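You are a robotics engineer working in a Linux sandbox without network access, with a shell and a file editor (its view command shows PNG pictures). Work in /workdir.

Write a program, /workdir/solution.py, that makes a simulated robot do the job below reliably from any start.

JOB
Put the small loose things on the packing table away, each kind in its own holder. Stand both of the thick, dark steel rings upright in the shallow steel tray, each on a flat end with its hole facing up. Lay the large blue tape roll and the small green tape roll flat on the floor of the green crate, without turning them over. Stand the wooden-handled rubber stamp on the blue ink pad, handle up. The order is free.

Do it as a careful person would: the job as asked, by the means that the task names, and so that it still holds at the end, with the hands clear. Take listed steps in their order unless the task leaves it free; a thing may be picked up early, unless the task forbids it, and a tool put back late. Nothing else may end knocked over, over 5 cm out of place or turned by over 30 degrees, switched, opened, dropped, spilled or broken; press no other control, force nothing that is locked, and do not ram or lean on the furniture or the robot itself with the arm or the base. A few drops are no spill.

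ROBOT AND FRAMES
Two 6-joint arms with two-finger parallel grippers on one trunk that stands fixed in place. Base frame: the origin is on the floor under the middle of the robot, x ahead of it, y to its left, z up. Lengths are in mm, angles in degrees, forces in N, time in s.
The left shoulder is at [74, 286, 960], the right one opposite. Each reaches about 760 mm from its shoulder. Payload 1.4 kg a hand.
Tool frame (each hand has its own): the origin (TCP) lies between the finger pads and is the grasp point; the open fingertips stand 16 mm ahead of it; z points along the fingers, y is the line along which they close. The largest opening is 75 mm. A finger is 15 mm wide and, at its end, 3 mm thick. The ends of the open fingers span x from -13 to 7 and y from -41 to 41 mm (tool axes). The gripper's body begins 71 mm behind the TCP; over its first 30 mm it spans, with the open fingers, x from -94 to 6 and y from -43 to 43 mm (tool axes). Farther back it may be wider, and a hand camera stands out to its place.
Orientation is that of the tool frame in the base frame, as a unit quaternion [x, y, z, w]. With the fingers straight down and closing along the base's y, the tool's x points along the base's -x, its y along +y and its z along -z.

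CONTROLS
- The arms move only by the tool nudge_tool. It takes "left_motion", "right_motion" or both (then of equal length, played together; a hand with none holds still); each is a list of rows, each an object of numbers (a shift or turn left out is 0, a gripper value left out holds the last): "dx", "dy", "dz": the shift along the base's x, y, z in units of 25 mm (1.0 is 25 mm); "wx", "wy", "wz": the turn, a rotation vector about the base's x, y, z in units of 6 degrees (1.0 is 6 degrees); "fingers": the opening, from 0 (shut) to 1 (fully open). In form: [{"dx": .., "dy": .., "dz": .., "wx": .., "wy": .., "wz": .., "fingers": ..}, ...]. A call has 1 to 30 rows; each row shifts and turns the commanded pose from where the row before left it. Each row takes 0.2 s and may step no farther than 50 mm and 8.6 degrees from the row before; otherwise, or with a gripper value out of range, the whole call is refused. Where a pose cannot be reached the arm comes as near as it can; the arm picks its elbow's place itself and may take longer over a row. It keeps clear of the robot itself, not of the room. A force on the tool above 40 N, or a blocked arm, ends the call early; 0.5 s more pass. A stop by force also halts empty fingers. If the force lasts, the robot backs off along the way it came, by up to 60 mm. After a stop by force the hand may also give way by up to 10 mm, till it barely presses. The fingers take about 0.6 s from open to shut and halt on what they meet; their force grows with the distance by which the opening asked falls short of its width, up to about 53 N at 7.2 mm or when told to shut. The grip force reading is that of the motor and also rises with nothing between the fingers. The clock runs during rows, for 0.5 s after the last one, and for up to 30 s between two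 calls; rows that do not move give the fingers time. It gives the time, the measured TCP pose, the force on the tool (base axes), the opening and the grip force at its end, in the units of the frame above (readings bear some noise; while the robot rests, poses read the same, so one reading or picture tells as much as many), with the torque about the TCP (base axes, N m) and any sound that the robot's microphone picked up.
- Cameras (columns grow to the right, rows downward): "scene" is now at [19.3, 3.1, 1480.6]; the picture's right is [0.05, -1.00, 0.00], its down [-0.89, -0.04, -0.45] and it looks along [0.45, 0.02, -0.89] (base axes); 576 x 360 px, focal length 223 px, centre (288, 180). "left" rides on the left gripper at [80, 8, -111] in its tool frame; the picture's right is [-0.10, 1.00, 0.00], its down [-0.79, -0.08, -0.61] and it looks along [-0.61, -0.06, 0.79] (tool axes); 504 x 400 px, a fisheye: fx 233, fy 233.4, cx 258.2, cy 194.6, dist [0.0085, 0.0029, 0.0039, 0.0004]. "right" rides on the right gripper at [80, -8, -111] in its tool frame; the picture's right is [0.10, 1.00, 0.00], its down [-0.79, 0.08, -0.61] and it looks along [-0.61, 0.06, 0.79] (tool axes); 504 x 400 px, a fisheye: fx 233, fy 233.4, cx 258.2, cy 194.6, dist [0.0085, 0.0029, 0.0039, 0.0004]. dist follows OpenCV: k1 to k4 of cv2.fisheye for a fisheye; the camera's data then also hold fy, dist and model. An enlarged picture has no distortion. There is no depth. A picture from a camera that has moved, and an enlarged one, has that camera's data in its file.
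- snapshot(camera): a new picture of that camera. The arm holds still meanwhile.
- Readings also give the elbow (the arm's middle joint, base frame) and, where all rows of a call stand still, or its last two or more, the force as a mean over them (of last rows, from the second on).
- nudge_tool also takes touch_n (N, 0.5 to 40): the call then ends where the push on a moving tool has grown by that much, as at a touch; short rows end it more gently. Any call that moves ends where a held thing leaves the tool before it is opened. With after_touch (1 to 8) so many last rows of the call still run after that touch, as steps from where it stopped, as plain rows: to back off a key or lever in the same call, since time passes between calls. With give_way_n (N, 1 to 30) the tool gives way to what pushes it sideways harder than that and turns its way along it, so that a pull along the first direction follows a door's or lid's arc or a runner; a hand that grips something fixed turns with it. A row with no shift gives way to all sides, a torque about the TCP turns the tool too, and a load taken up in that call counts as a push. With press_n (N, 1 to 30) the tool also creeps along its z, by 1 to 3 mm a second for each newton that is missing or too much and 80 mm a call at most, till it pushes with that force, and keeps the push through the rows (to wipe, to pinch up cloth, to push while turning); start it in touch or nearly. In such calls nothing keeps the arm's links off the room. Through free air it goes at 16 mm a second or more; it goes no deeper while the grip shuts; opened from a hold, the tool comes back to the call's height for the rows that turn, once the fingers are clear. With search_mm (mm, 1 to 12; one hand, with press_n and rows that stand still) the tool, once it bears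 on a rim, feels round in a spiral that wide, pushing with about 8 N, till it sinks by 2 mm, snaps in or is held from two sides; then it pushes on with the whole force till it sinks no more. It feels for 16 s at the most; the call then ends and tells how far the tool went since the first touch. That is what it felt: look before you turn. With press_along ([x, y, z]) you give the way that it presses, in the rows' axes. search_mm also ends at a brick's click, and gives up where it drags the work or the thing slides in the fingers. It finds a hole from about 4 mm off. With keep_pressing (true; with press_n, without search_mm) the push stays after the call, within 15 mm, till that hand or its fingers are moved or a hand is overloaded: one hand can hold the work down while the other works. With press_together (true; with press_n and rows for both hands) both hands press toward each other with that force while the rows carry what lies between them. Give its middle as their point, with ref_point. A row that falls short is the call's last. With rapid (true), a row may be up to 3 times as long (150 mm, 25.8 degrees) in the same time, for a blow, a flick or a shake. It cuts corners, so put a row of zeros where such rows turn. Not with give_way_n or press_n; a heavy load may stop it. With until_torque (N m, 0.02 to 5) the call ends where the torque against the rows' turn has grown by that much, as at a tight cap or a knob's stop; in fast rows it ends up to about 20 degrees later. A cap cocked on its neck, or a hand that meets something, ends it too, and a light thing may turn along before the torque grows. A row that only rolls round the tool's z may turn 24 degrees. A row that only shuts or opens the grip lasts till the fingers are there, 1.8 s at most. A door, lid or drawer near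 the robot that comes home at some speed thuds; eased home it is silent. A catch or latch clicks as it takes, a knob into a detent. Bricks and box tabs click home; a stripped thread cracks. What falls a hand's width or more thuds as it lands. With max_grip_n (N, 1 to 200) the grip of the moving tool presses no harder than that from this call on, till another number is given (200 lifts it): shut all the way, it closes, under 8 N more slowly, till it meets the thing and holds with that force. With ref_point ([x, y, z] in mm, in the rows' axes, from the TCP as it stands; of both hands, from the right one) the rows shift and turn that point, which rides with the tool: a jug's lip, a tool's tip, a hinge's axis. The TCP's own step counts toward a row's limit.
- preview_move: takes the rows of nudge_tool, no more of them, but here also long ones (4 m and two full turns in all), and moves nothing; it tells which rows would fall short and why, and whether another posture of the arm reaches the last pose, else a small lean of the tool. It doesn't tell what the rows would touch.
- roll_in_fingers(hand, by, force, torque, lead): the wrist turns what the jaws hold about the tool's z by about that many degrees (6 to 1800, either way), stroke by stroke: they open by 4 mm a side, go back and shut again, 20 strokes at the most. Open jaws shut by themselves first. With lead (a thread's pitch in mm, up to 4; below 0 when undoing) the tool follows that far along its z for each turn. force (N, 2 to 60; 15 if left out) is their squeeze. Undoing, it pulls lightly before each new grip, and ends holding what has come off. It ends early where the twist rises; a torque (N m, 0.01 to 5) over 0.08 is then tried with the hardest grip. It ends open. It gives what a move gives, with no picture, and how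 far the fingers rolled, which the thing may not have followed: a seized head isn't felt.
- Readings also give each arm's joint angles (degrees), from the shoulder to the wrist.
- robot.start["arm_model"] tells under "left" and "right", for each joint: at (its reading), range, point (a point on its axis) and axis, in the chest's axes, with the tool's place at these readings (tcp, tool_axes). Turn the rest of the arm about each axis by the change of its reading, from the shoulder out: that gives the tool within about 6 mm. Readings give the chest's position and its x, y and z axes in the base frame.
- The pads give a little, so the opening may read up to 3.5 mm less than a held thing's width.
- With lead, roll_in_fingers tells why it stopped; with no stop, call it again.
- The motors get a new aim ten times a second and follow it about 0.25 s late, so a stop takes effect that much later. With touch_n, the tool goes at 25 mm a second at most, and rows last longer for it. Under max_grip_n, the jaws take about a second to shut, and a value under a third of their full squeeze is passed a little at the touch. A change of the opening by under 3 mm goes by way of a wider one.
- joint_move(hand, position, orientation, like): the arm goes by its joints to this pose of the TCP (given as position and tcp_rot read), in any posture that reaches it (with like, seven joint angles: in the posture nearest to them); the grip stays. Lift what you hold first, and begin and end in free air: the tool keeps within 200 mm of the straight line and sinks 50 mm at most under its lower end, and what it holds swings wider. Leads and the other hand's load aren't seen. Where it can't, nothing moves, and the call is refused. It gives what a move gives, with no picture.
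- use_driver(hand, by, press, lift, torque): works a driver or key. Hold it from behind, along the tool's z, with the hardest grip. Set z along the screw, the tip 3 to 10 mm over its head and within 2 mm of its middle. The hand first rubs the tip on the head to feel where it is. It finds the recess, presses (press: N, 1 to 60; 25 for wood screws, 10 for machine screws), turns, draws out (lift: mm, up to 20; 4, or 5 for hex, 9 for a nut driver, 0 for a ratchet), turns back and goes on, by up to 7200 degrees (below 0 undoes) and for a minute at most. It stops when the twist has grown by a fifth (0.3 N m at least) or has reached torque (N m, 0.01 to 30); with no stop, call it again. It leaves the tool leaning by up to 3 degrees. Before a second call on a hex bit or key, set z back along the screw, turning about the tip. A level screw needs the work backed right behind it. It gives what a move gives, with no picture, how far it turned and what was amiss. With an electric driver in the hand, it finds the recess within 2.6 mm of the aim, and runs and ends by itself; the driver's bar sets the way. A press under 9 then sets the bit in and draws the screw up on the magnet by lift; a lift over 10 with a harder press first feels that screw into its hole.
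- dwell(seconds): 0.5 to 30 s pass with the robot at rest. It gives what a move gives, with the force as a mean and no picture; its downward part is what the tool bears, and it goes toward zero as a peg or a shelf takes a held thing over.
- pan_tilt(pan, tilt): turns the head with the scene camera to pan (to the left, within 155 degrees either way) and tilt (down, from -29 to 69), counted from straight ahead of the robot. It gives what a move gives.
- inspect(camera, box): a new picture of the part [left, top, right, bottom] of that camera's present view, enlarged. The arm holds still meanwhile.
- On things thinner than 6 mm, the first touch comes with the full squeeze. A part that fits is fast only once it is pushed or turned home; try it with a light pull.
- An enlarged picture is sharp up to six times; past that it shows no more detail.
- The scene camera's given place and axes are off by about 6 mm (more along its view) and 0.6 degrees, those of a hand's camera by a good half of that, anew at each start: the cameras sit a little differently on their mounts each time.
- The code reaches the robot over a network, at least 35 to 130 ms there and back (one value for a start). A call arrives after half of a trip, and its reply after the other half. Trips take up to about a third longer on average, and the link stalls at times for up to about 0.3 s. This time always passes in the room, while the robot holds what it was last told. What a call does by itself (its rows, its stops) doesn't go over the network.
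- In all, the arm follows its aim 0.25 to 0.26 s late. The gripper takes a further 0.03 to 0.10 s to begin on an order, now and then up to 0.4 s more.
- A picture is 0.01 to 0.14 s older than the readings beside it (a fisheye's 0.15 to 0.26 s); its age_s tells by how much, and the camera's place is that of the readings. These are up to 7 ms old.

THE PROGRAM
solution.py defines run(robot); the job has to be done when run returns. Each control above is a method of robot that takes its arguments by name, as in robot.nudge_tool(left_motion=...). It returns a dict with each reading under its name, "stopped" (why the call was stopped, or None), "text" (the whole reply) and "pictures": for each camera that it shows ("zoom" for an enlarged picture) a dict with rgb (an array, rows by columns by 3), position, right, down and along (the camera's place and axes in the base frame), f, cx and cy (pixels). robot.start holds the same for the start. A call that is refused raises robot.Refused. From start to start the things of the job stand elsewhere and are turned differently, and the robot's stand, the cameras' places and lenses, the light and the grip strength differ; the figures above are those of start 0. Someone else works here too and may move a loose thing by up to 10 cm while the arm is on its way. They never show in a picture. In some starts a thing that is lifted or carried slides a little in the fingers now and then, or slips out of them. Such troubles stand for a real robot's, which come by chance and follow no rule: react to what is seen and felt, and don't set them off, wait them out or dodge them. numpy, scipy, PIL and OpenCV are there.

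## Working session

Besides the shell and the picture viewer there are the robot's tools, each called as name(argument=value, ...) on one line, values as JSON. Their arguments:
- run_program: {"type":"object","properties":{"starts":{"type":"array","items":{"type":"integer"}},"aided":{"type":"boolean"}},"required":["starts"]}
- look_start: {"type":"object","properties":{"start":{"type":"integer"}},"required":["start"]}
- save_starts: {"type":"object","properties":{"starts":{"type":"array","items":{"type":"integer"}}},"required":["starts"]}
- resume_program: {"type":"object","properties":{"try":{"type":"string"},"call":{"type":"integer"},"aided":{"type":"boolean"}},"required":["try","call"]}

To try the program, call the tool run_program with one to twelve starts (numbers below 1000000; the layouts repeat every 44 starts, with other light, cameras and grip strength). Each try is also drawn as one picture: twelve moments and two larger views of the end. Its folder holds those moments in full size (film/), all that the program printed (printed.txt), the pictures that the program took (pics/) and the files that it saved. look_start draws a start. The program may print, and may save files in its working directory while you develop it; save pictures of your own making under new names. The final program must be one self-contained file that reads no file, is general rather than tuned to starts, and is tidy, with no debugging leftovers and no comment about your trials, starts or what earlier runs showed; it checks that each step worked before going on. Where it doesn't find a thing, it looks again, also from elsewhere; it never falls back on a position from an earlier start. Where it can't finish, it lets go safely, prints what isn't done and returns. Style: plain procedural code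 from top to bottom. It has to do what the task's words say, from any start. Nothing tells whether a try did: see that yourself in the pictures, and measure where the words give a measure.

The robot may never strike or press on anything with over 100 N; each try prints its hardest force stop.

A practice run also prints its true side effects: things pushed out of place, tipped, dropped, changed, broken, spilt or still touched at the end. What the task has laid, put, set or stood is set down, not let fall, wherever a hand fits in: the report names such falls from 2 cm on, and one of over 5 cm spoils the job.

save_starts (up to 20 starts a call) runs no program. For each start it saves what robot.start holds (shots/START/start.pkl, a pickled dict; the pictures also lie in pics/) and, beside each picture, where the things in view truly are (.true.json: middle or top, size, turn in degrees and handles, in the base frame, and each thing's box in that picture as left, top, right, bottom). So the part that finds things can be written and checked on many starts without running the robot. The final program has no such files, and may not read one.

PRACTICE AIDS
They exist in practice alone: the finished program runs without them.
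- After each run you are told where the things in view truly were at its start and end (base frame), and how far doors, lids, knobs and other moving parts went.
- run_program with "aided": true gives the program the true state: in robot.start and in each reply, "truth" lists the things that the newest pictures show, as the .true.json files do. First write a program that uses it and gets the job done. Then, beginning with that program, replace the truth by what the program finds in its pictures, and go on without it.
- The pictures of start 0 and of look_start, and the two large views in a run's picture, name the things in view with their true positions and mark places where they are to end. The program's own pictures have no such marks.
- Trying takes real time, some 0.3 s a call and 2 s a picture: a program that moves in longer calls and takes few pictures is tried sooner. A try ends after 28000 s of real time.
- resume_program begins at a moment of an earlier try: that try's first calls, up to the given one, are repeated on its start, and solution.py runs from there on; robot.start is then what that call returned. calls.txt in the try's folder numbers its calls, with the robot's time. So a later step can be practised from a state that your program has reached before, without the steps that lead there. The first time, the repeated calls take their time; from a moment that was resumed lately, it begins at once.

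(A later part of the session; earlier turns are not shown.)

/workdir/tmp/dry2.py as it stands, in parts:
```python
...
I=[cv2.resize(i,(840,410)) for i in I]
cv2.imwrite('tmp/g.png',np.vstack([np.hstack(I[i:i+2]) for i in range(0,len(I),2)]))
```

run_program(starts=[314594,182462,476842,415050,660349,863678,491594,99607,451301,445715,697543,482259], aided=false)

```text
start 314594: the program ran to its end; ended at 426 s after 193 calls; force stops 0; side effects: none; picture: runs/049_start314594/film.png
truly, at the start (base frame, mm): steel bush middle [334.0, -221.0, 765.0], turned -169.0 degrees; steel tray top [530.0, -251.0, 753.0], turned 180.0 degrees; steel bush middle [319.0, -109.0, 765.0], turned -132.0 degrees; masking tape middle [366.0, 7.0, 762.0], turned -75.0 degrees; bright green crate top [675.0, 5.0, 759.0], turned 24.0 degrees; insulating tape middle [358.0, 122.0, 759.0], turned -89.0 degrees; rubber stamp middle [339.0, 222.0, 789.0], turned 105.0 degrees; ink pad top [479.0, 229.0, 764.0], turned -4.0 degrees; ink pad middle [482.0, 265.0, 758.0], turned -4.0 degrees; steel tray middle [530.0, -251.0, 762.0], turned 180.0 degrees; bright green crate middle [675.0, 5.0, 815.0], turned 24.0 degrees
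truly, at the end (base frame, mm): steel bush middle [484.0, -252.0, 769.0], turned 170.0 degrees; steel tray top [530.0, -251.0, 753.0], turned -180.0 degrees; steel bush middle [578.0, -252.0, 769.0], turned -158.0 degrees; masking tape middle [721.0, 41.0, 771.0], turned -54.0 degrees; bright green crate top [669.0, 0.0, 759.0], turned 23.0 degrees; insulating tape middle [587.0, -35.0, 768.0], turned 143.0 degrees; rubber stamp middle [482.0, 231.0, 803.0], turned 177.0 degrees; ink pad top [479.0, 229.0, 764.0], turned -4.0 degrees
Everything is put away.

start 182462: the program ran to its end; ended at 483 s after 227 calls; force stops 0; side effects: none; picture: runs/049_start182462/film.png
truly, at the start (base frame, mm): steel bush middle [334.0, -221.0, 765.0], turned -169.0 degrees; steel tray top [530.0, -251.0, 753.0], turned 180.0 degrees; steel bush middle [319.0, -109.0, 765.0], turned -132.0 degrees; masking tape middle [366.0, 7.0, 762.0], turned -75.0 degrees; bright green crate top [675.0, 5.0, 759.0], turned 24.0 degrees; insulating tape middle [358.0, 122.0, 759.0], turned -89.0 degrees; rubber stamp middle [339.0, 222.0, 789.0], turned 105.0 degrees; ink pad top [479.0, 229.0, 764.0], turned -4.0 degrees; ink pad middle [482.0, 265.0, 758.0], turned -4.0 degrees; steel tray middle [530.0, -251.0, 762.0], turned 180.0 degrees; bright green crate middle [675.0, 5.0, 815.0], turned 24.0 degrees
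truly, at the end (base frame, mm): steel bush middle [580.0, -254.0, 769.0], turned 171.0 degrees; steel tray top [530.0, -251.0, 753.0], turned -180.0 degrees; steel bush middle [519.0, -252.0, 769.0], turned -158.0 degrees; masking tape middle [724.0, 43.0, 771.0], turned -41.0 degrees; bright green crate top [671.0, 0.0, 759.0], turned 23.0 degrees; insulating tape middle [589.0, -33.0, 768.0], turned -120.0 degrees; rubber stamp middle [480.0, 230.0, 803.0], turned 176.0 degrees; ink pad top [479.0, 229.0, 764.0], turned -4.0 degrees
Setback: the green tape roll has been moved.
Everything is put away.

start 476842: the program ran to its end; ended at 439 s after 195 calls; force stops 0; side effects: none; picture: runs/049_start476842/film.png
truly, at the start (base frame, mm): steel bush middle [463.0, -341.0, 765.0], turned -127.0 degrees; steel tray top [707.0, -376.0, 753.0], turned 107.0 degrees; steel bush middle [457.0, -224.0, 765.0], turned 124.0 degrees; masking tape middle [488.0, -76.0, 762.0], turned -161.0 degrees; bright green crate top [777.0, -107.0, 759.0], turned -178.0 degrees; insulating tape middle [558.0, 131.0, 759.0], turned -76.0 degrees; rubber stamp middle [549.0, 312.0, 789.0], turned 170.0 degrees; ink pad top [764.0, 200.0, 764.0], turned -40.0 degrees
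truly, at the end (base frame, mm): steel bush middle [685.0, -355.0, 769.0], turned -98.0 degrees; steel tray top [707.0, -376.0, 753.0], turned 107.0 degrees; steel bush middle [707.0, -427.0, 769.0], turned 120.0 degrees; masking tape middle [707.0, -87.0, 771.0], turned -175.0 degrees; bright green crate top [772.0, -104.0, 759.0], turned -177.0 degrees; insulating tape middle [842.0, -100.0, 768.0], turned -92.0 degrees; rubber stamp middle [760.0, 198.0, 803.0], turned 140.0 degrees; ink pad top [764.0, 200.0, 764.0], turned -40.0 degrees
Everything is put away.

start 415050: the program ran to its end; ended at 440 s after 210 calls; force stops 0; side effects: none; picture: runs/049_start415050/film.png
truly, at the start (base frame, mm): steel bush middle [364.0, -334.0, 765.0], turned 89.0 degrees; steel tray top [574.0, -400.0, 753.0], turned 4.0 degrees; steel bush middle [375.0, -262.0, 765.0], turned 80.0 degrees; masking tape middle [480.0, -166.0, 762.0], turned -97.0 degrees; insulating tape middle [406.0, -23.0, 759.0], turned -82.0 degrees; rubber stamp middle [404.0, 227.0, 789.0], turned -152.0 degrees; ink pad top [620.0, 191.0, 764.0], turned -60.0 degrees; steel tray middle [574.0, -400.0, 762.0], turned 4.0 degrees; bright green crate middle [701.0, -139.0, 815.0], turned -97.0 degrees; ink pad middle [651.0, 209.0, 758.0], turned -60.0 degrees
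truly, at the end (base frame, mm): steel bush middle [529.0, -405.0, 769.0], turned 163.0 degrees; steel tray top [574.0, -400.0, 753.0], turned 4.0 degrees; steel bush middle [605.0, -398.0, 769.0], turned 83.0 degrees; masking tape middle [711.0, -198.0, 771.0], turned -160.0 degrees; insulating tape middle [698.0, -84.0, 768.0], turned -115.0 degrees; rubber stamp middle [610.0, 194.0, 803.0], turned 122.0 degrees; ink pad top [620.0, 191.0, 764.0], turned -60.0 degrees
Everything is put away.

start 660349: the program ran to its end; ended at 494 s after 239 calls; force stops 0; side effects: none; picture: runs/049_start660349/film.png
truly, at the start (base frame, mm): steel bush middle [582.0, 14.0, 765.0], turned -60.0 degrees; steel tray top [782.0, 127.0, 753.0], turned 22.0 degrees; steel bush middle [448.0, 37.0, 765.0], turned -24.0 degrees; masking tape middle [305.0, 190.0, 762.0], turned -65.0 degrees; insulating tape middle [350.0, 432.0, 759.0], turned -54.0 degrees; rubber stamp middle [257.0, 458.0, 789.0], turned 94.0 degrees; ink pad top [307.0, 604.0, 764.0], turned 25.0 degrees; ink pad middle [292.0, 637.0, 758.0], turned 25.0 degrees; bright green crate middle [673.0, 422.0, 815.0], turned -61.0 degrees
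truly, at the end (base frame, mm): steel bush middle [806.0, 127.0, 769.0], turned -50.0 degrees; steel tray top [755.0, 121.0, 753.0], turned 13.0 degrees; steel bush middle [728.0, 111.0, 769.0], turned -50.0 degrees; masking tape middle [692.0, 379.0, 771.0], turned 25.0 degrees; insulating tape middle [634.0, 481.0, 768.0], turned -57.0 degrees; rubber stamp middle [310.0, 603.0, 803.0], turned 25.0 degrees; ink pad top [307.0, 604.0, 764.0], turned 25.0 degrees; ink pad middle [292.0, 637.0, 758.0], turned 25.0 degrees
Everything is put away.

start 863678: the program ran to its end; ended at 310 s after 141 calls; force stops 0; side effects: none; picture: runs/049_start863678/film.png
truly, at the start (base frame, mm): steel bush middle [406.0, -426.0, 765.0], turned -162.0 degrees; steel tray top [552.0, -399.0, 753.0], turned 1.0 degrees; steel bush middle [327.0, -303.0, 765.0], turned 118.0 degrees; masking tape middle [361.0, -88.0, 762.0], turned 136.0 degrees; insulating tape middle [462.0, 51.0, 759.0], turned 20.0 degrees; rubber stamp middle [316.0, 150.0, 789.0], turned -123.0 degrees; ink pad top [571.0, 179.0, 764.0], turned 2.0 degrees; bright green crate middle [570.0, -170.0, 815.0], turned -90.0 degrees; ink pad middle [569.0, 215.0, 758.0], turned 2.0 degrees; steel tray middle [552.0, -399.0, 762.0], turned 1.0 degrees
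truly, at the end (base frame, mm): steel bush middle [586.0, -397.0, 769.0], turned -156.0 degrees; steel tray top [552.0, -399.0, 753.0], turned 1.0 degrees; steel bush middle [514.0, -400.0, 769.0], turned 115.0 degrees; masking tape middle [570.0, -218.0, 771.0], turned -19.0 degrees; insulating tape middle [573.0, -101.0, 768.0], turned 135.0 degrees; rubber stamp middle [577.0, 177.0, 803.0], turned -178.0 degrees; ink pad top [571.0, 179.0, 764.0], turned 2.0 degrees
Setback: the blue tape roll has been moved.
Everything is put away.

start 491594: the program ran to its end; ended at 480 s after 225 calls; force stops 0; side effects: none; picture: runs/049_start491594/film.png
truly, at the start (base frame, mm): steel bush middle [460.0, -388.0, 765.0], turned 146.0 degrees; steel tray top [609.0, -266.0, 753.0], turned 178.0 degrees; steel bush middle [349.0, -288.0, 765.0], turned -110.0 degrees; masking tape middle [431.0, -97.0, 762.0], turned -79.0 degrees; bright green crate top [682.0, 3.0, 759.0], turned 169.0 degrees; insulating tape middle [352.0, 46.0, 759.0], turned 60.0 degrees; rubber stamp middle [434.0, 143.0, 789.0], turned 27.0 degrees; ink pad top [537.0, 332.0, 764.0], turned 148.0 degrees; ink pad middle [518.0, 301.0, 758.0], turned 148.0 degrees; bright green crate middle [682.0, 3.0, 815.0], turned 169.0 degrees
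truly, at the end (base frame, mm): steel bush middle [564.0, -265.0, 769.0], turned 155.0 degrees; steel tray top [609.0, -266.0, 753.0], turned 178.0 degrees; steel bush middle [642.0, -268.0, 769.0], turned -70.0 degrees; masking tape middle [617.0, 38.0, 771.0], turned 83.0 degrees; bright green crate top [676.0, 8.0, 759.0], turned 170.0 degrees; insulating tape middle [743.0, -3.0, 768.0], turned 71.0 degrees; rubber stamp middle [539.0, 331.0, 803.0], turned -32.0 degrees; ink pad top [537.0, 332.0, 764.0], turned 148.0 degrees
Setback: the blue tape roll is not to be seen.
Everything is put away.

start 99607: the program ran to its end; ended at 439 s after 204 calls; force stops 0; side effects: none; picture: runs/049_start99607/film.png
truly, at the start (base frame, mm): steel bush middle [401.0, -420.0, 765.0], turned -32.0 degrees; steel tray top [580.0, -428.0, 753.0], turned 180.0 degrees; steel bush middle [400.0, -303.0, 765.0], turned 30.0 degrees; masking tape middle [416.0, -111.0, 762.0], turned -16.0 degrees; bright green crate top [667.0, -216.0, 759.0], turned 11.0 degrees; insulating tape middle [368.0, 55.0, 759.0], turned -180.0 degrees; rubber stamp middle [471.0, 42.0, 789.0], turned 151.0 degrees; ink pad top [654.0, 114.0, 764.0], turned -11.0 degrees; steel tray middle [580.0, -428.0, 762.0], turned 180.0 degrees; bright green crate middle [667.0, -216.0, 815.0], turned 11.0 degrees; ink pad middle [661.0, 149.0, 758.0], turned -11.0 degrees
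truly, at the end (base frame, mm): steel bush middle [533.0, -428.0, 769.0], turned -11.0 degrees; steel tray top [580.0, -428.0, 753.0], turned 180.0 degrees; steel bush middle [609.0, -429.0, 769.0], turned 24.0 degrees; masking tape middle [619.0, -218.0, 771.0], turned -165.0 degrees; bright green crate top [665.0, -213.0, 759.0], turned 12.0 degrees; insulating tape middle [733.0, -198.0, 768.0], turned 142.0 degrees; rubber stamp middle [659.0, 115.0, 803.0], turned 169.0 degrees; ink pad top [654.0, 114.0, 764.0], turned -11.0 degrees
Everything is put away.

start 451301: the program ran to its end; ended at 303 s after 148 calls; force stops 0; side effects: none; picture: runs/049_start451301/film.png
truly, at the start (base frame, mm): steel bush middle [334.0, -339.0, 765.0], turned -13.0 degrees; steel bush middle [337.0, -253.0, 765.0], turned -25.0 degrees; masking tape middle [340.0, -81.0, 762.0], turned 9.0 degrees; insulating tape middle [338.0, 46.0, 759.0], turned -123.0 degrees; rubber stamp middle [373.0, 286.0, 789.0], turned 80.0 degrees; ink pad top [481.0, 158.0, 764.0], turned -105.0 degrees; ink pad middle [516.0, 149.0, 758.0], turned -105.0 degrees; bright green crate middle [570.0, -86.0, 815.0], turned -90.0 degrees; steel tray middle [576.0, -376.0, 762.0], turned 40.0 degrees
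truly, at the end (base frame, mm): steel bush middle [598.0, -360.0, 769.0], turned 63.0 degrees; steel tray top [576.0, -377.0, 753.0], turned 40.0 degrees; steel bush middle [540.0, -408.0, 769.0], turned -27.0 degrees; masking tape middle [552.0, -152.0, 771.0], turned -25.0 degrees; insulating tape middle [574.0, -19.0, 768.0], turned -94.0 degrees; rubber stamp middle [483.0, 157.0, 803.0], turned 75.0 degrees; ink pad top [481.0, 158.0, 764.0], turned -105.0 degrees
Setback: the blue tape roll has been moved.
Everything is put away.

start 445715: the program ran to its end; ended at 424 s after 191 calls; force stops 0; side effects: none; picture: runs/049_start445715/film.png
truly, at the start (base frame, mm): steel bush middle [452.0, -259.0, 765.0], turned -61.0 degrees; steel tray top [525.0, -438.0, 753.0], turned -7.0 degrees; steel bush middle [373.0, -156.0, 765.0], turned -127.0 degrees; masking tape middle [385.0, -50.0, 762.0], turned 180.0 degrees; insulating tape middle [388.0, 93.0, 759.0], turned 96.0 degrees; rubber stamp middle [368.0, 221.0, 789.0], turned 21.0 degrees; bright green crate middle [575.0, -50.0, 815.0], turned -90.0 degrees; ink pad middle [588.0, 239.0, 758.0], turned 112.0 degrees; steel tray middle [525.0, -438.0, 762.0], turned -7.0 degrees
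truly, at the end (base frame, mm): steel bush middle [483.0, -434.0, 769.0], turned -8.0 degrees; steel tray top [525.0, -438.0, 753.0], turned -7.0 degrees; steel bush middle [557.0, -444.0, 769.0], turned 150.0 degrees; masking tape middle [558.0, 6.0, 771.0], turned -143.0 degrees; insulating tape middle [578.0, -123.0, 768.0], turned 36.0 degrees; rubber stamp middle [623.0, 254.0, 803.0], turned 112.0 degrees; ink pad top [622.0, 252.0, 764.0], turned 112.0 degrees; steel tray middle [525.0, -438.0, 762.0], turned -7.0 degrees
Setback: the blue tape roll has been moved.
Everything is put away.

start 697543: the program ran to its end; ended at 279 s after 139 calls; force stops 0; side effects: none; picture: runs/049_start697543/film.png
truly, at the start (base frame, mm): steel bush middle [330.0, -207.0, 765.0], turned -78.0 degrees; steel tray top [639.0, -218.0, 753.0], turned -145.0 degrees; steel bush middle [435.0, -100.0, 765.0], turned 76.0 degrees; masking tape middle [348.0, 20.0, 762.0], turned -11.0 degrees; bright green crate top [616.0, 71.0, 759.0], turned 174.0 degrees; insulating tape middle [364.0, 152.0, 759.0], turned -16.0 degrees; rubber stamp middle [391.0, 243.0, 789.0], turned 67.0 degrees; ink pad top [562.0, 332.0, 764.0], turned 176.0 degrees; bright green crate middle [616.0, 71.0, 815.0], turned 174.0 degrees; ink pad middle [559.0, 296.0, 758.0], turned 176.0 degrees; steel tray middle [639.0, -218.0, 762.0], turned -145.0 degrees
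truly, at the end (base frame, mm): steel bush middle [661.0, -203.0, 769.0], turned -124.0 degrees; steel tray top [639.0, -218.0, 753.0], turned -145.0 degrees; steel bush middle [603.0, -246.0, 769.0], turned 70.0 degrees; masking tape middle [682.0, 50.0, 771.0], turned 21.0 degrees; bright green crate top [617.0, 76.0, 759.0], turned 174.0 degrees; insulating tape middle [530.0, 84.0, 768.0], turned -11.0 degrees; rubber stamp middle [568.0, 333.0, 803.0], turned -5.0 degrees; ink pad top [562.0, 332.0, 764.0], turned 176.0 degrees
Everything is put away.

start 482259: the program ran to its end; ended at 391 s after 178 calls; force stops 0; side effects: none; picture: runs/049_start482259/film.png
truly, at the start (base frame, mm): steel bush middle [455.0, -425.0, 765.0], turned 54.0 degrees; steel tray top [678.0, -310.0, 753.0], turned 163.0 degrees; steel bush middle [467.0, -175.0, 765.0], turned 171.0 degrees; masking tape middle [376.0, -55.0, 762.0], turned 67.0 degrees; insulating tape middle [392.0, 102.0, 759.0], turned -57.0 degrees; rubber stamp middle [447.0, 227.0, 789.0], turned -97.0 degrees; ink pad top [661.0, 249.0, 764.0], turned 63.0 degrees; bright green crate middle [641.0, -50.0, 815.0], turned -90.0 degrees; ink pad middle [628.0, 266.0, 758.0], turned 63.0 degrees
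truly, at the end (base frame, mm): steel bush middle [632.0, -298.0, 769.0], turned 51.0 degrees; steel tray top [678.0, -310.0, 753.0], turned 163.0 degrees; steel bush middle [690.0, -314.0, 769.0], turned 141.0 degrees; masking tape middle [616.0, -108.0, 771.0], turned 23.0 degrees; bright green crate top [633.0, -47.0, 759.0], turned -89.0 degrees; insulating tape middle [634.0, 24.0, 768.0], turned 14.0 degrees; rubber stamp middle [663.0, 251.0, 803.0], turned -116.0 degrees; ink pad top [661.0, 249.0, 764.0], turned 63.0 degrees
Everything is put away.
```

```bash
cd /workdir && cat > tmp/ends.py <<'E'
import sys,glob,cv2,numpy as np
ims=[]
for d in sorted(glob.glob(f'runs/{sys.argv[1]}_*')):
    z=sorted(glob.glob(d+'/pics/*_zoom.png'))[-2:]
    a,b=[cv2.imread(f) for f in z]
    import json
    ja,jb=[json.load(open(f[:-3]+'json')) for f in z]
    off=int(round(ja['cx']-jb['cx'])) if 'cx' in ja else int(a.shape[1]*.295)
    im=np.hstack([a[:,:off],b]);im=cv2.resize(im,(620,300));cv2.putText(im,d[5:],(3,14),0,.5,(255,255,255));ims.append(im)
cv2.imwrite('tmp/g.png',np.vstack([np.hstack(ims[i:i+3]) for i in range(0,12,3)]))
E
python3 tmp/ends.py 049
```

```text
(no output)
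```

View /workdir/tmp/g.png

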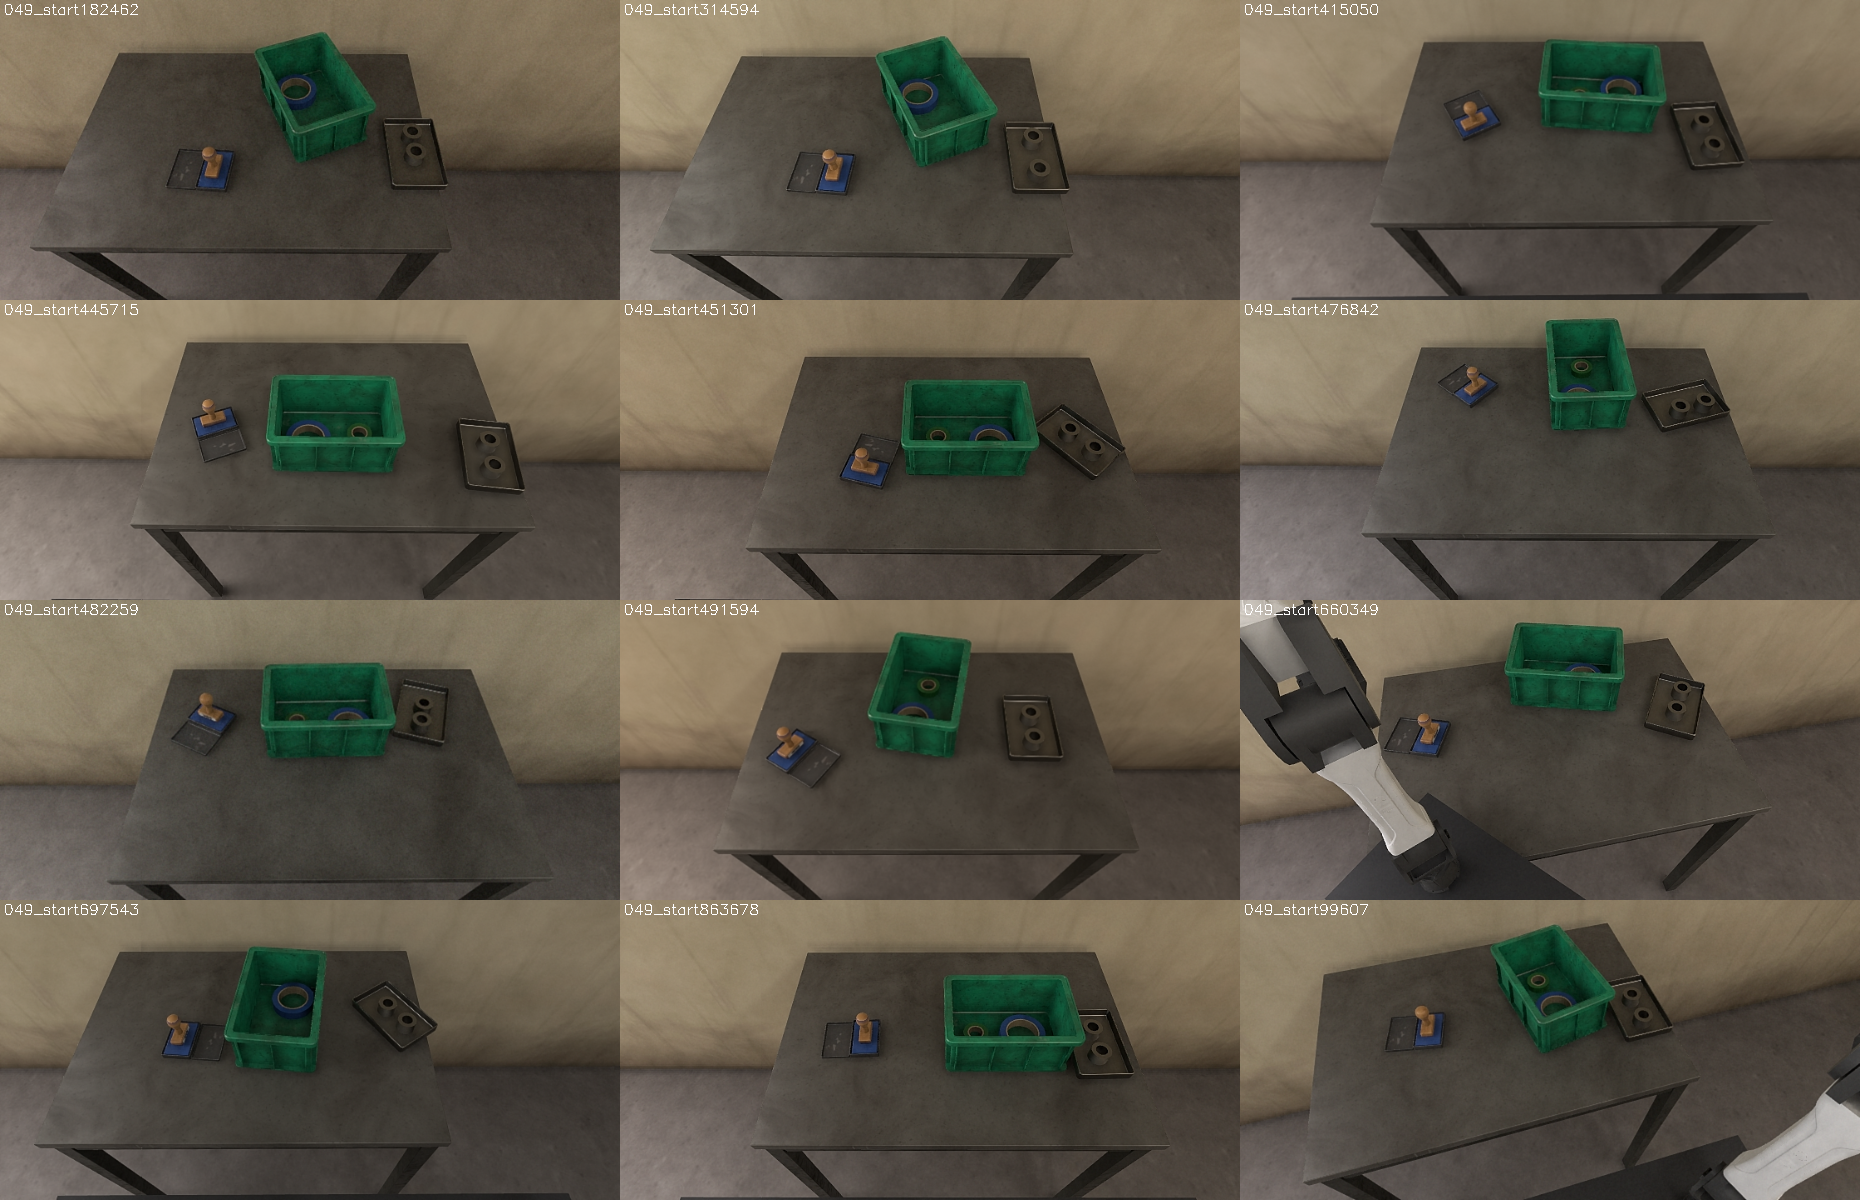

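run_program(starts=[93197,256352,621732,316065,723287,590189,831092,57573,383702,295792,544921,655938], aided=false)

```text
start 93197: the program ran to its end; ended at 424 s after 194 calls; force stops 0; side effects: none; picture: runs/050_start93197/film.png
truly, at the start (base frame, mm): steel bush middle [351.0, -396.0, 765.0], turned -43.0 degrees; steel tray top [563.0, -312.0, 753.0], turned -15.0 degrees; steel bush middle [356.0, -168.0, 765.0], turned 123.0 degrees; masking tape middle [390.0, -8.0, 762.0], turned -67.0 degrees; insulating tape middle [296.0, 144.0, 759.0], turned 138.0 degrees; rubber stamp middle [293.0, 370.0, 789.0], turned -13.0 degrees; ink pad top [564.0, 350.0, 764.0], turned 164.0 degrees; steel tray middle [563.0, -312.0, 762.0], turned -15.0 degrees; bright green crate middle [657.0, 21.0, 815.0], turned -123.0 degrees; ink pad middle [554.0, 315.0, 758.0], turned 164.0 degrees
truly, at the end (base frame, mm): steel bush middle [515.0, -300.0, 769.0], turned -38.0 degrees; steel tray top [563.0, -312.0, 753.0], turned -15.0 degrees; steel bush middle [596.0, -322.0, 769.0], turned 88.0 degrees; masking tape middle [663.0, 79.0, 771.0], turned 149.0 degrees; bright green crate top [652.0, 27.0, 759.0], turned -123.0 degrees; insulating tape middle [618.0, -31.0, 768.0], turned 144.0 degrees; rubber stamp middle [565.0, 349.0, 803.0], turned -17.0 degrees; ink pad top [564.0, 350.0, 764.0], turned 164.0 degrees
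Setback: the blue tape roll has been moved.
Everything is put away.

start 256352: the program ran to its end; ended at 417 s after 195 calls; force stops 0; side effects: none; picture: runs/050_start256352/film.png
truly, at the start (base frame, mm): steel bush middle [354.0, -375.0, 765.0], turned 99.0 degrees; steel bush middle [429.0, -255.0, 765.0], turned -14.0 degrees; masking tape middle [372.0, -43.0, 762.0], turned -170.0 degrees; insulating tape middle [478.0, 119.0, 759.0], turned 132.0 degrees; rubber stamp middle [356.0, 129.0, 789.0], turned 46.0 degrees; ink pad top [612.0, 303.0, 764.0], turned -39.0 degrees; steel tray middle [658.0, -315.0, 762.0], turned -159.0 degrees
truly, at the end (base frame, mm): steel bush middle [686.0, -304.0, 769.0], turned -173.0 degrees; steel tray top [658.0, -315.0, 753.0], turned -159.0 degrees; steel bush middle [615.0, -332.0, 769.0], turned -2.0 degrees; masking tape middle [652.0, 77.0, 771.0], turned -87.0 degrees; bright green crate top [714.0, 52.0, 759.0], turned -5.0 degrees; insulating tape middle [781.0, 46.0, 768.0], turned 145.0 degrees; rubber stamp middle [615.0, 303.0, 803.0], turned 142.0 degrees; ink pad top [612.0, 303.0, 764.0], turned -39.0 degrees
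Everything is put away.

start 621732: the program ran to its end; ended at 358 s after 166 calls; force stops 0; side effects: none; picture: runs/050_start621732/film.png
truly, at the start (base frame, mm): steel bush middle [352.0, -138.0, 765.0], turned -19.0 degrees; steel tray top [539.0, -251.0, 753.0], turned -77.0 degrees; steel bush middle [449.0, -41.0, 765.0], turned -71.0 degrees; masking tape middle [344.0, 33.0, 762.0], turned 179.0 degrees; insulating tape middle [342.0, 180.0, 759.0], turned -87.0 degrees; rubber stamp middle [492.0, 305.0, 789.0], turned -58.0 degrees; bright green crate middle [602.0, 53.0, 815.0], turned -88.0 degrees; steel tray middle [539.0, -251.0, 762.0], turned -77.0 degrees; ink pad middle [635.0, 334.0, 758.0], turned -2.0 degrees
truly, at the end (base frame, mm): steel bush middle [534.0, -221.0, 769.0], turned -87.0 degrees; steel tray top [539.0, -251.0, 753.0], turned -77.0 degrees; steel bush middle [559.0, -277.0, 769.0], turned -66.0 degrees; masking tape middle [588.0, 112.0, 771.0], turned -150.0 degrees; bright green crate top [593.0, 50.0, 759.0], turned -89.0 degrees; insulating tape middle [599.0, -22.0, 768.0], turned -96.0 degrees; rubber stamp middle [639.0, 298.0, 803.0], turned -1.0 degrees; ink pad top [634.0, 299.0, 764.0], turned -2.0 degrees
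Everything is put away.

start 316065: the program ran to its end; ended at 415 s after 186 calls; force stops 0; side effects: none; picture: runs/050_start316065/film.png
truly, at the start (base frame, mm): steel bush middle [320.0, -310.0, 765.0], turned 83.0 degrees; steel tray top [609.0, -315.0, 753.0], turned 117.0 degrees; steel bush middle [317.0, -174.0, 765.0], turned -98.0 degrees; masking tape middle [358.0, 18.0, 762.0], turned 78.0 degrees; bright green crate top [643.0, -7.0, 759.0], turned -38.0 degrees; insulating tape middle [373.0, 226.0, 759.0], turned -75.0 degrees; rubber stamp middle [425.0, 320.0, 789.0], turned 114.0 degrees; ink pad top [575.0, 270.0, 764.0], turned -48.0 degrees; steel tray middle [609.0, -315.0, 762.0], turned 117.0 degrees; bright green crate middle [643.0, -7.0, 815.0], turned -38.0 degrees; ink pad middle [602.0, 294.0, 758.0], turned -48.0 degrees
truly, at the end (base frame, mm): steel bush middle [624.0, -340.0, 769.0], turned -161.0 degrees; steel tray top [609.0, -315.0, 753.0], turned 117.0 degrees; steel bush middle [589.0, -273.0, 769.0], turned 168.0 degrees; masking tape middle [681.0, -43.0, 771.0], turned -169.0 degrees; bright green crate top [640.0, -15.0, 759.0], turned -38.0 degrees; insulating tape middle [572.0, 39.0, 768.0], turned -164.0 degrees; rubber stamp middle [577.0, 269.0, 803.0], turned 131.0 degrees; ink pad top [575.0, 270.0, 764.0], turned -48.0 degrees
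Everything is put away.

start 723287: the program ran to its end; ended at 423 s after 187 calls; force stops 0; side effects: none; picture: runs/050_start723287/film.png
truly, at the start (base frame, mm): steel bush middle [377.0, -389.0, 765.0], turned -91.0 degrees; steel tray top [619.0, -404.0, 753.0], turned -57.0 degrees; steel bush middle [392.0, -226.0, 765.0], turned -149.0 degrees; masking tape middle [335.0, -28.0, 762.0], turned -11.0 degrees; insulating tape middle [348.0, 125.0, 759.0], turned -120.0 degrees; rubber stamp middle [340.0, 229.0, 789.0], turned 66.0 degrees; ink pad top [607.0, 318.0, 764.0], turned 130.0 degrees; ink pad middle [579.0, 295.0, 758.0], turned 130.0 degrees; steel tray middle [619.0, -404.0, 762.0], turned -57.0 degrees
truly, at the end (base frame, mm): steel bush middle [595.0, -364.0, 769.0], turned -125.0 degrees; steel tray top [619.0, -404.0, 753.0], turned -57.0 degrees; steel bush middle [642.0, -445.0, 769.0], turned -179.0 degrees; masking tape middle [717.0, -83.0, 771.0], turned 175.0 degrees; insulating tape middle [722.0, 36.0, 768.0], turned 22.0 degrees; rubber stamp middle [609.0, 320.0, 803.0], turned 129.0 degrees; ink pad top [607.0, 318.0, 764.0], turned 130.0 degrees
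Setback: the green tape roll has been moved.
Everything is put away.

start 590189: the program ran to its end; ended at 375 s after 182 calls; force stops 0; side effects: none; picture: runs/050_start590189/film.png
truly, at the start (base frame, mm): steel bush middle [326.0, -405.0, 765.0], turned -149.0 degrees; steel tray top [522.0, -391.0, 753.0], turned 174.0 degrees; steel bush middle [332.0, -293.0, 765.0], turned -13.0 degrees; masking tape middle [372.0, -185.0, 762.0], turned -173.0 degrees; bright green crate top [698.0, -156.0, 759.0], turned 17.0 degrees; insulating tape middle [332.0, -16.0, 759.0], turned 61.0 degrees; rubber stamp middle [381.0, 129.0, 789.0], turned 64.0 degrees; ink pad top [519.0, 223.0, 764.0], turned 170.0 degrees; steel tray middle [522.0, -391.0, 762.0], turned 174.0 degrees; ink pad middle [512.0, 188.0, 758.0], turned 170.0 degrees; bright green crate middle [698.0, -156.0, 815.0], turned 17.0 degrees
truly, at the end (base frame, mm): steel bush middle [499.0, -388.0, 769.0], turned -135.0 degrees; steel tray top [522.0, -391.0, 753.0], turned 174.0 degrees; steel bush middle [571.0, -398.0, 769.0], turned -46.0 degrees; masking tape middle [648.0, -168.0, 771.0], turned -135.0 degrees; bright green crate top [696.0, -151.0, 759.0], turned 17.0 degrees; insulating tape middle [760.0, -132.0, 768.0], turned 124.0 degrees; rubber stamp middle [519.0, 225.0, 803.0], turned 169.0 degrees; ink pad top [519.0, 223.0, 764.0], turned 170.0 degrees
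Everything is put away.

start 831092: the program ran to its end; ended at 473 s after 225 calls; force stops 0; side effects: none; picture: runs/050_start831092/film.png
truly, at the start (base frame, mm): steel bush middle [505.0, -340.0, 765.0], turned 77.0 degrees; steel tray top [717.0, -373.0, 753.0], turned 94.0 degrees; steel bush middle [374.0, -197.0, 765.0], turned 51.0 degrees; masking tape middle [489.0, 28.0, 762.0], turned -86.0 degrees; bright green crate top [726.0, -132.0, 759.0], turned 175.0 degrees; insulating tape middle [377.0, 20.0, 759.0], turned -178.0 degrees; rubber stamp middle [478.0, 266.0, 789.0], turned -93.0 degrees; ink pad top [787.0, 260.0, 764.0], turned 135.0 degrees
truly, at the end (base frame, mm): steel bush middle [702.0, -347.0, 769.0], turned 90.0 degrees; steel tray top [717.0, -373.0, 753.0], turned 94.0 degrees; steel bush middle [706.0, -421.0, 769.0], turned -15.0 degrees; masking tape middle [771.0, -134.0, 771.0], turned -92.0 degrees; bright green crate top [720.0, -128.0, 759.0], turned 177.0 degrees; insulating tape middle [652.0, -125.0, 768.0], turned -152.0 degrees; rubber stamp middle [783.0, 261.0, 803.0], turned -46.0 degrees; ink pad top [787.0, 260.0, 764.0], turned 135.0 degrees
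Everything is put away.

start 57573: the program ran to its end; ended at 441 s after 200 calls; force stops 0; side effects: none; picture: runs/050_start57573/film.png
truly, at the start (base frame, mm): steel bush middle [404.0, -346.0, 765.0], turned -132.0 degrees; steel tray top [644.0, -392.0, 753.0], turned 149.0 degrees; steel bush middle [341.0, -155.0, 765.0], turned 119.0 degrees; masking tape middle [426.0, -50.0, 762.0], turned 180.0 degrees; insulating tape middle [406.0, 174.0, 759.0], turned 6.0 degrees; rubber stamp middle [390.0, 320.0, 789.0], turned -31.0 degrees; ink pad top [590.0, 183.0, 764.0], turned 33.0 degrees; bright green crate middle [616.0, -50.0, 815.0], turned -90.0 degrees; steel tray middle [644.0, -392.0, 762.0], turned 149.0 degrees; ink pad middle [570.0, 214.0, 758.0], turned 33.0 degrees
truly, at the end (base frame, mm): steel bush middle [606.0, -369.0, 769.0], turned -153.0 degrees; steel tray top [644.0, -392.0, 753.0], turned 149.0 degrees; steel bush middle [668.0, -409.0, 769.0], turned 22.0 degrees; masking tape middle [611.0, 4.0, 771.0], turned 72.0 degrees; bright green crate top [608.0, -46.0, 759.0], turned -89.0 degrees; insulating tape middle [608.0, -118.0, 768.0], turned -24.0 degrees; rubber stamp middle [593.0, 182.0, 803.0], turned 33.0 degrees; ink pad top [590.0, 183.0, 764.0], turned 33.0 degrees
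Everything is put away.

start 383702: the program ran to its end; ended at 288 s after 135 calls; force stops 0; side effects: none; picture: runs/050_start383702/film.png
truly, at the start (base frame, mm): steel bush middle [298.0, -387.0, 765.0], turned -58.0 degrees; steel tray top [487.0, -431.0, 753.0], turned -13.0 degrees; steel bush middle [309.0, -307.0, 765.0], turned 175.0 degrees; masking tape middle [284.0, -182.0, 762.0], turned 97.0 degrees; insulating tape middle [289.0, 10.0, 759.0], turned 118.0 degrees; rubber stamp middle [292.0, 192.0, 789.0], turned 97.0 degrees; ink pad top [575.0, 125.0, 764.0], turned 45.0 degrees; steel tray middle [487.0, -431.0, 762.0], turned -13.0 degrees; bright green crate middle [588.0, -154.0, 815.0], turned 105.0 degrees; ink pad middle [549.0, 151.0, 758.0], turned 45.0 degrees
truly, at the end (base frame, mm): steel bush middle [449.0, -423.0, 769.0], turned -21.0 degrees; steel tray top [487.0, -431.0, 753.0], turned -13.0 degrees; steel bush middle [533.0, -443.0, 769.0], turned 162.0 degrees; masking tape middle [631.0, -212.0, 771.0], turned 172.0 degrees; bright green crate top [588.0, -154.0, 759.0], turned 105.0 degrees; insulating tape middle [571.0, -89.0, 768.0], turned 154.0 degrees; rubber stamp middle [577.0, 125.0, 803.0], turned 46.0 degrees; ink pad top [575.0, 125.0, 764.0], turned 45.0 degrees; steel tray middle [487.0, -431.0, 762.0], turned -13.0 degrees
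Everything is put away.

start 295792: the program ran to its end; ended at 306 s after 141 calls; force stops 0; side effects: none; picture: runs/050_start295792/film.png
truly, at the start (base frame, mm): steel bush middle [445.0, -128.0, 765.0], turned -54.0 degrees; steel tray top [601.0, -180.0, 753.0], turned -82.0 degrees; steel bush middle [323.0, -119.0, 765.0], turned -95.0 degrees; masking tape middle [334.0, 114.0, 762.0], turned -5.0 degrees; bright green crate top [594.0, 53.0, 759.0], turned 1.0 degrees; insulating tape middle [335.0, 256.0, 759.0], turned -62.0 degrees; rubber stamp middle [307.0, 418.0, 789.0], turned 104.0 degrees; ink pad top [641.0, 315.0, 764.0], turned -161.0 degrees; bright green crate middle [594.0, 53.0, 815.0], turned 1.0 degrees; ink pad middle [652.0, 281.0, 758.0], turned -161.0 degrees
truly, at the end (base frame, mm): steel bush middle [617.0, -226.0, 769.0], turned -155.0 degrees; steel tray top [601.0, -180.0, 753.0], turned -82.0 degrees; steel bush middle [584.0, -152.0, 769.0], turned -107.0 degrees; masking tape middle [531.0, 35.0, 771.0], turned 12.0 degrees; bright green crate top [594.0, 53.0, 759.0], turned 1.0 degrees; insulating tape middle [640.0, 53.0, 768.0], turned -1.0 degrees; rubber stamp middle [640.0, 314.0, 803.0], turned 22.0 degrees; ink pad top [641.0, 315.0, 764.0], turned -161.0 degrees
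Everything is put away.

start 544921: the program ran to its end; ended at 428 s after 206 calls; force stops 0; side effects: none; picture: runs/050_start544921/film.png
truly, at the start (base frame, mm): steel bush middle [380.0, -310.0, 765.0], turned 71.0 degrees; steel tray top [665.0, -181.0, 753.0], turned 29.0 degrees; steel bush middle [392.0, -93.0, 765.0], turned -74.0 degrees; masking tape middle [406.0, 69.0, 762.0], turned -100.0 degrees; bright green crate top [694.0, 53.0, 759.0], turned -180.0 degrees; insulating tape middle [444.0, 222.0, 759.0], turned 46.0 degrees; rubber stamp middle [383.0, 347.0, 789.0], turned 61.0 degrees; ink pad top [669.0, 366.0, 764.0], turned -178.0 degrees; bright green crate middle [694.0, 53.0, 815.0], turned -180.0 degrees; ink pad middle [670.0, 330.0, 758.0], turned -178.0 degrees; steel tray middle [665.0, -181.0, 762.0], turned 29.0 degrees
truly, at the end (base frame, mm): steel bush middle [624.0, -205.0, 769.0], turned 77.0 degrees; steel tray top [665.0, -181.0, 753.0], turned 29.0 degrees; steel bush middle [677.0, -174.0, 769.0], turned -76.0 degrees; masking tape middle [743.0, 50.0, 771.0], turned -112.0 degrees; bright green crate top [691.0, 49.0, 759.0], turned 179.0 degrees; insulating tape middle [624.0, 50.0, 768.0], turned 6.0 degrees; rubber stamp middle [672.0, 367.0, 803.0], turned 2.0 degrees; ink pad top [669.0, 366.0, 764.0], turned -178.0 degrees
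Setback: stopped in row 8 (left hand): the held thing left the tool; the commanded pose is now the measured one.
Everything is put away.

start 655938: the program ran to its end; ended at 476 s after 219 calls; force stops 0; side effects: none; picture: runs/050_start655938/film.png
truly, at the start (base frame, mm): steel bush middle [503.0, -350.0, 765.0], turned 171.0 degrees; steel tray top [691.0, -332.0, 753.0], turned 17.0 degrees; steel bush middle [374.0, -98.0, 765.0], turned -88.0 degrees; masking tape middle [396.0, 5.0, 762.0], turned -6.0 degrees; bright green crate top [727.0, -46.0, 759.0], turned 178.0 degrees; insulating tape middle [409.0, 162.0, 759.0], turned 110.0 degrees; rubber stamp middle [431.0, 364.0, 789.0], turned 139.0 degrees; ink pad top [652.0, 236.0, 764.0], turned -65.0 degrees; ink pad middle [685.0, 252.0, 758.0], turned -65.0 degrees; bright green crate middle [727.0, -46.0, 815.0], turned 178.0 degrees
truly, at the end (base frame, mm): steel bush middle [646.0, -346.0, 769.0], turned -161.0 degrees; steel tray top [691.0, -332.0, 753.0], turned 17.0 degrees; steel bush middle [702.0, -331.0, 769.0], turned -121.0 degrees; masking tape middle [793.0, -36.0, 771.0], turned -44.0 degrees; bright green crate top [725.0, -52.0, 759.0], turned 178.0 degrees; insulating tape middle [657.0, -50.0, 768.0], turned -62.0 degrees; rubber stamp middle [657.0, 233.0, 803.0], turned 116.0 degrees; ink pad top [652.0, 236.0, 764.0], turned -65.0 degrees
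Everything is put away.
```

```bash
cd /workdir; cmp solution.py runs/050_start544921/solution.py && cmp solution.py runs/049_start99607/solution.py && echo same; grep -n "open(\|pickle\|DBG\|import " solution.py; cat runs/049_*/printed.txt runs/050_*/printed.txt | sort | uniq -c; python3 tmp/ends.py 050; python3 - <<'E'
import glob,cv2,numpy as np,os
P=sorted(glob.glob('runs/050_start544921/pics/*.png'));N=[os.path.basename(p)[:-4] for p in P]
k=[i for i,n in enumerate(N) if 'zoom' in n and int(n[:3])>30][0]
ims=[]
for i in (k-1,k,k+2):
    im=cv2.resize(cv2.imread(P[i]),(620,420));cv2.putText(im,'544921 '+N[i],(3,14),0,.5,(255,255,255));ims.append(im)
cv2.imwrite('tmp/g.png',np.vstack([cv2.imread('tmp/g.png'),np.hstack(ims)]))
E
```

```text
same
8:import cv2
9:import numpy as np
10:from scipy.spatial.transform import Rotation
     24 Everything is put away.
      1 Setback: stopped in row 8 (left hand): the held thing left the tool; the commanded pose is now the measured one.
      4 Setback: the blue tape roll has been moved.
      1 Setback: the blue tape roll is not to be seen.
      2 Setback: the green tape roll has been moved.
```

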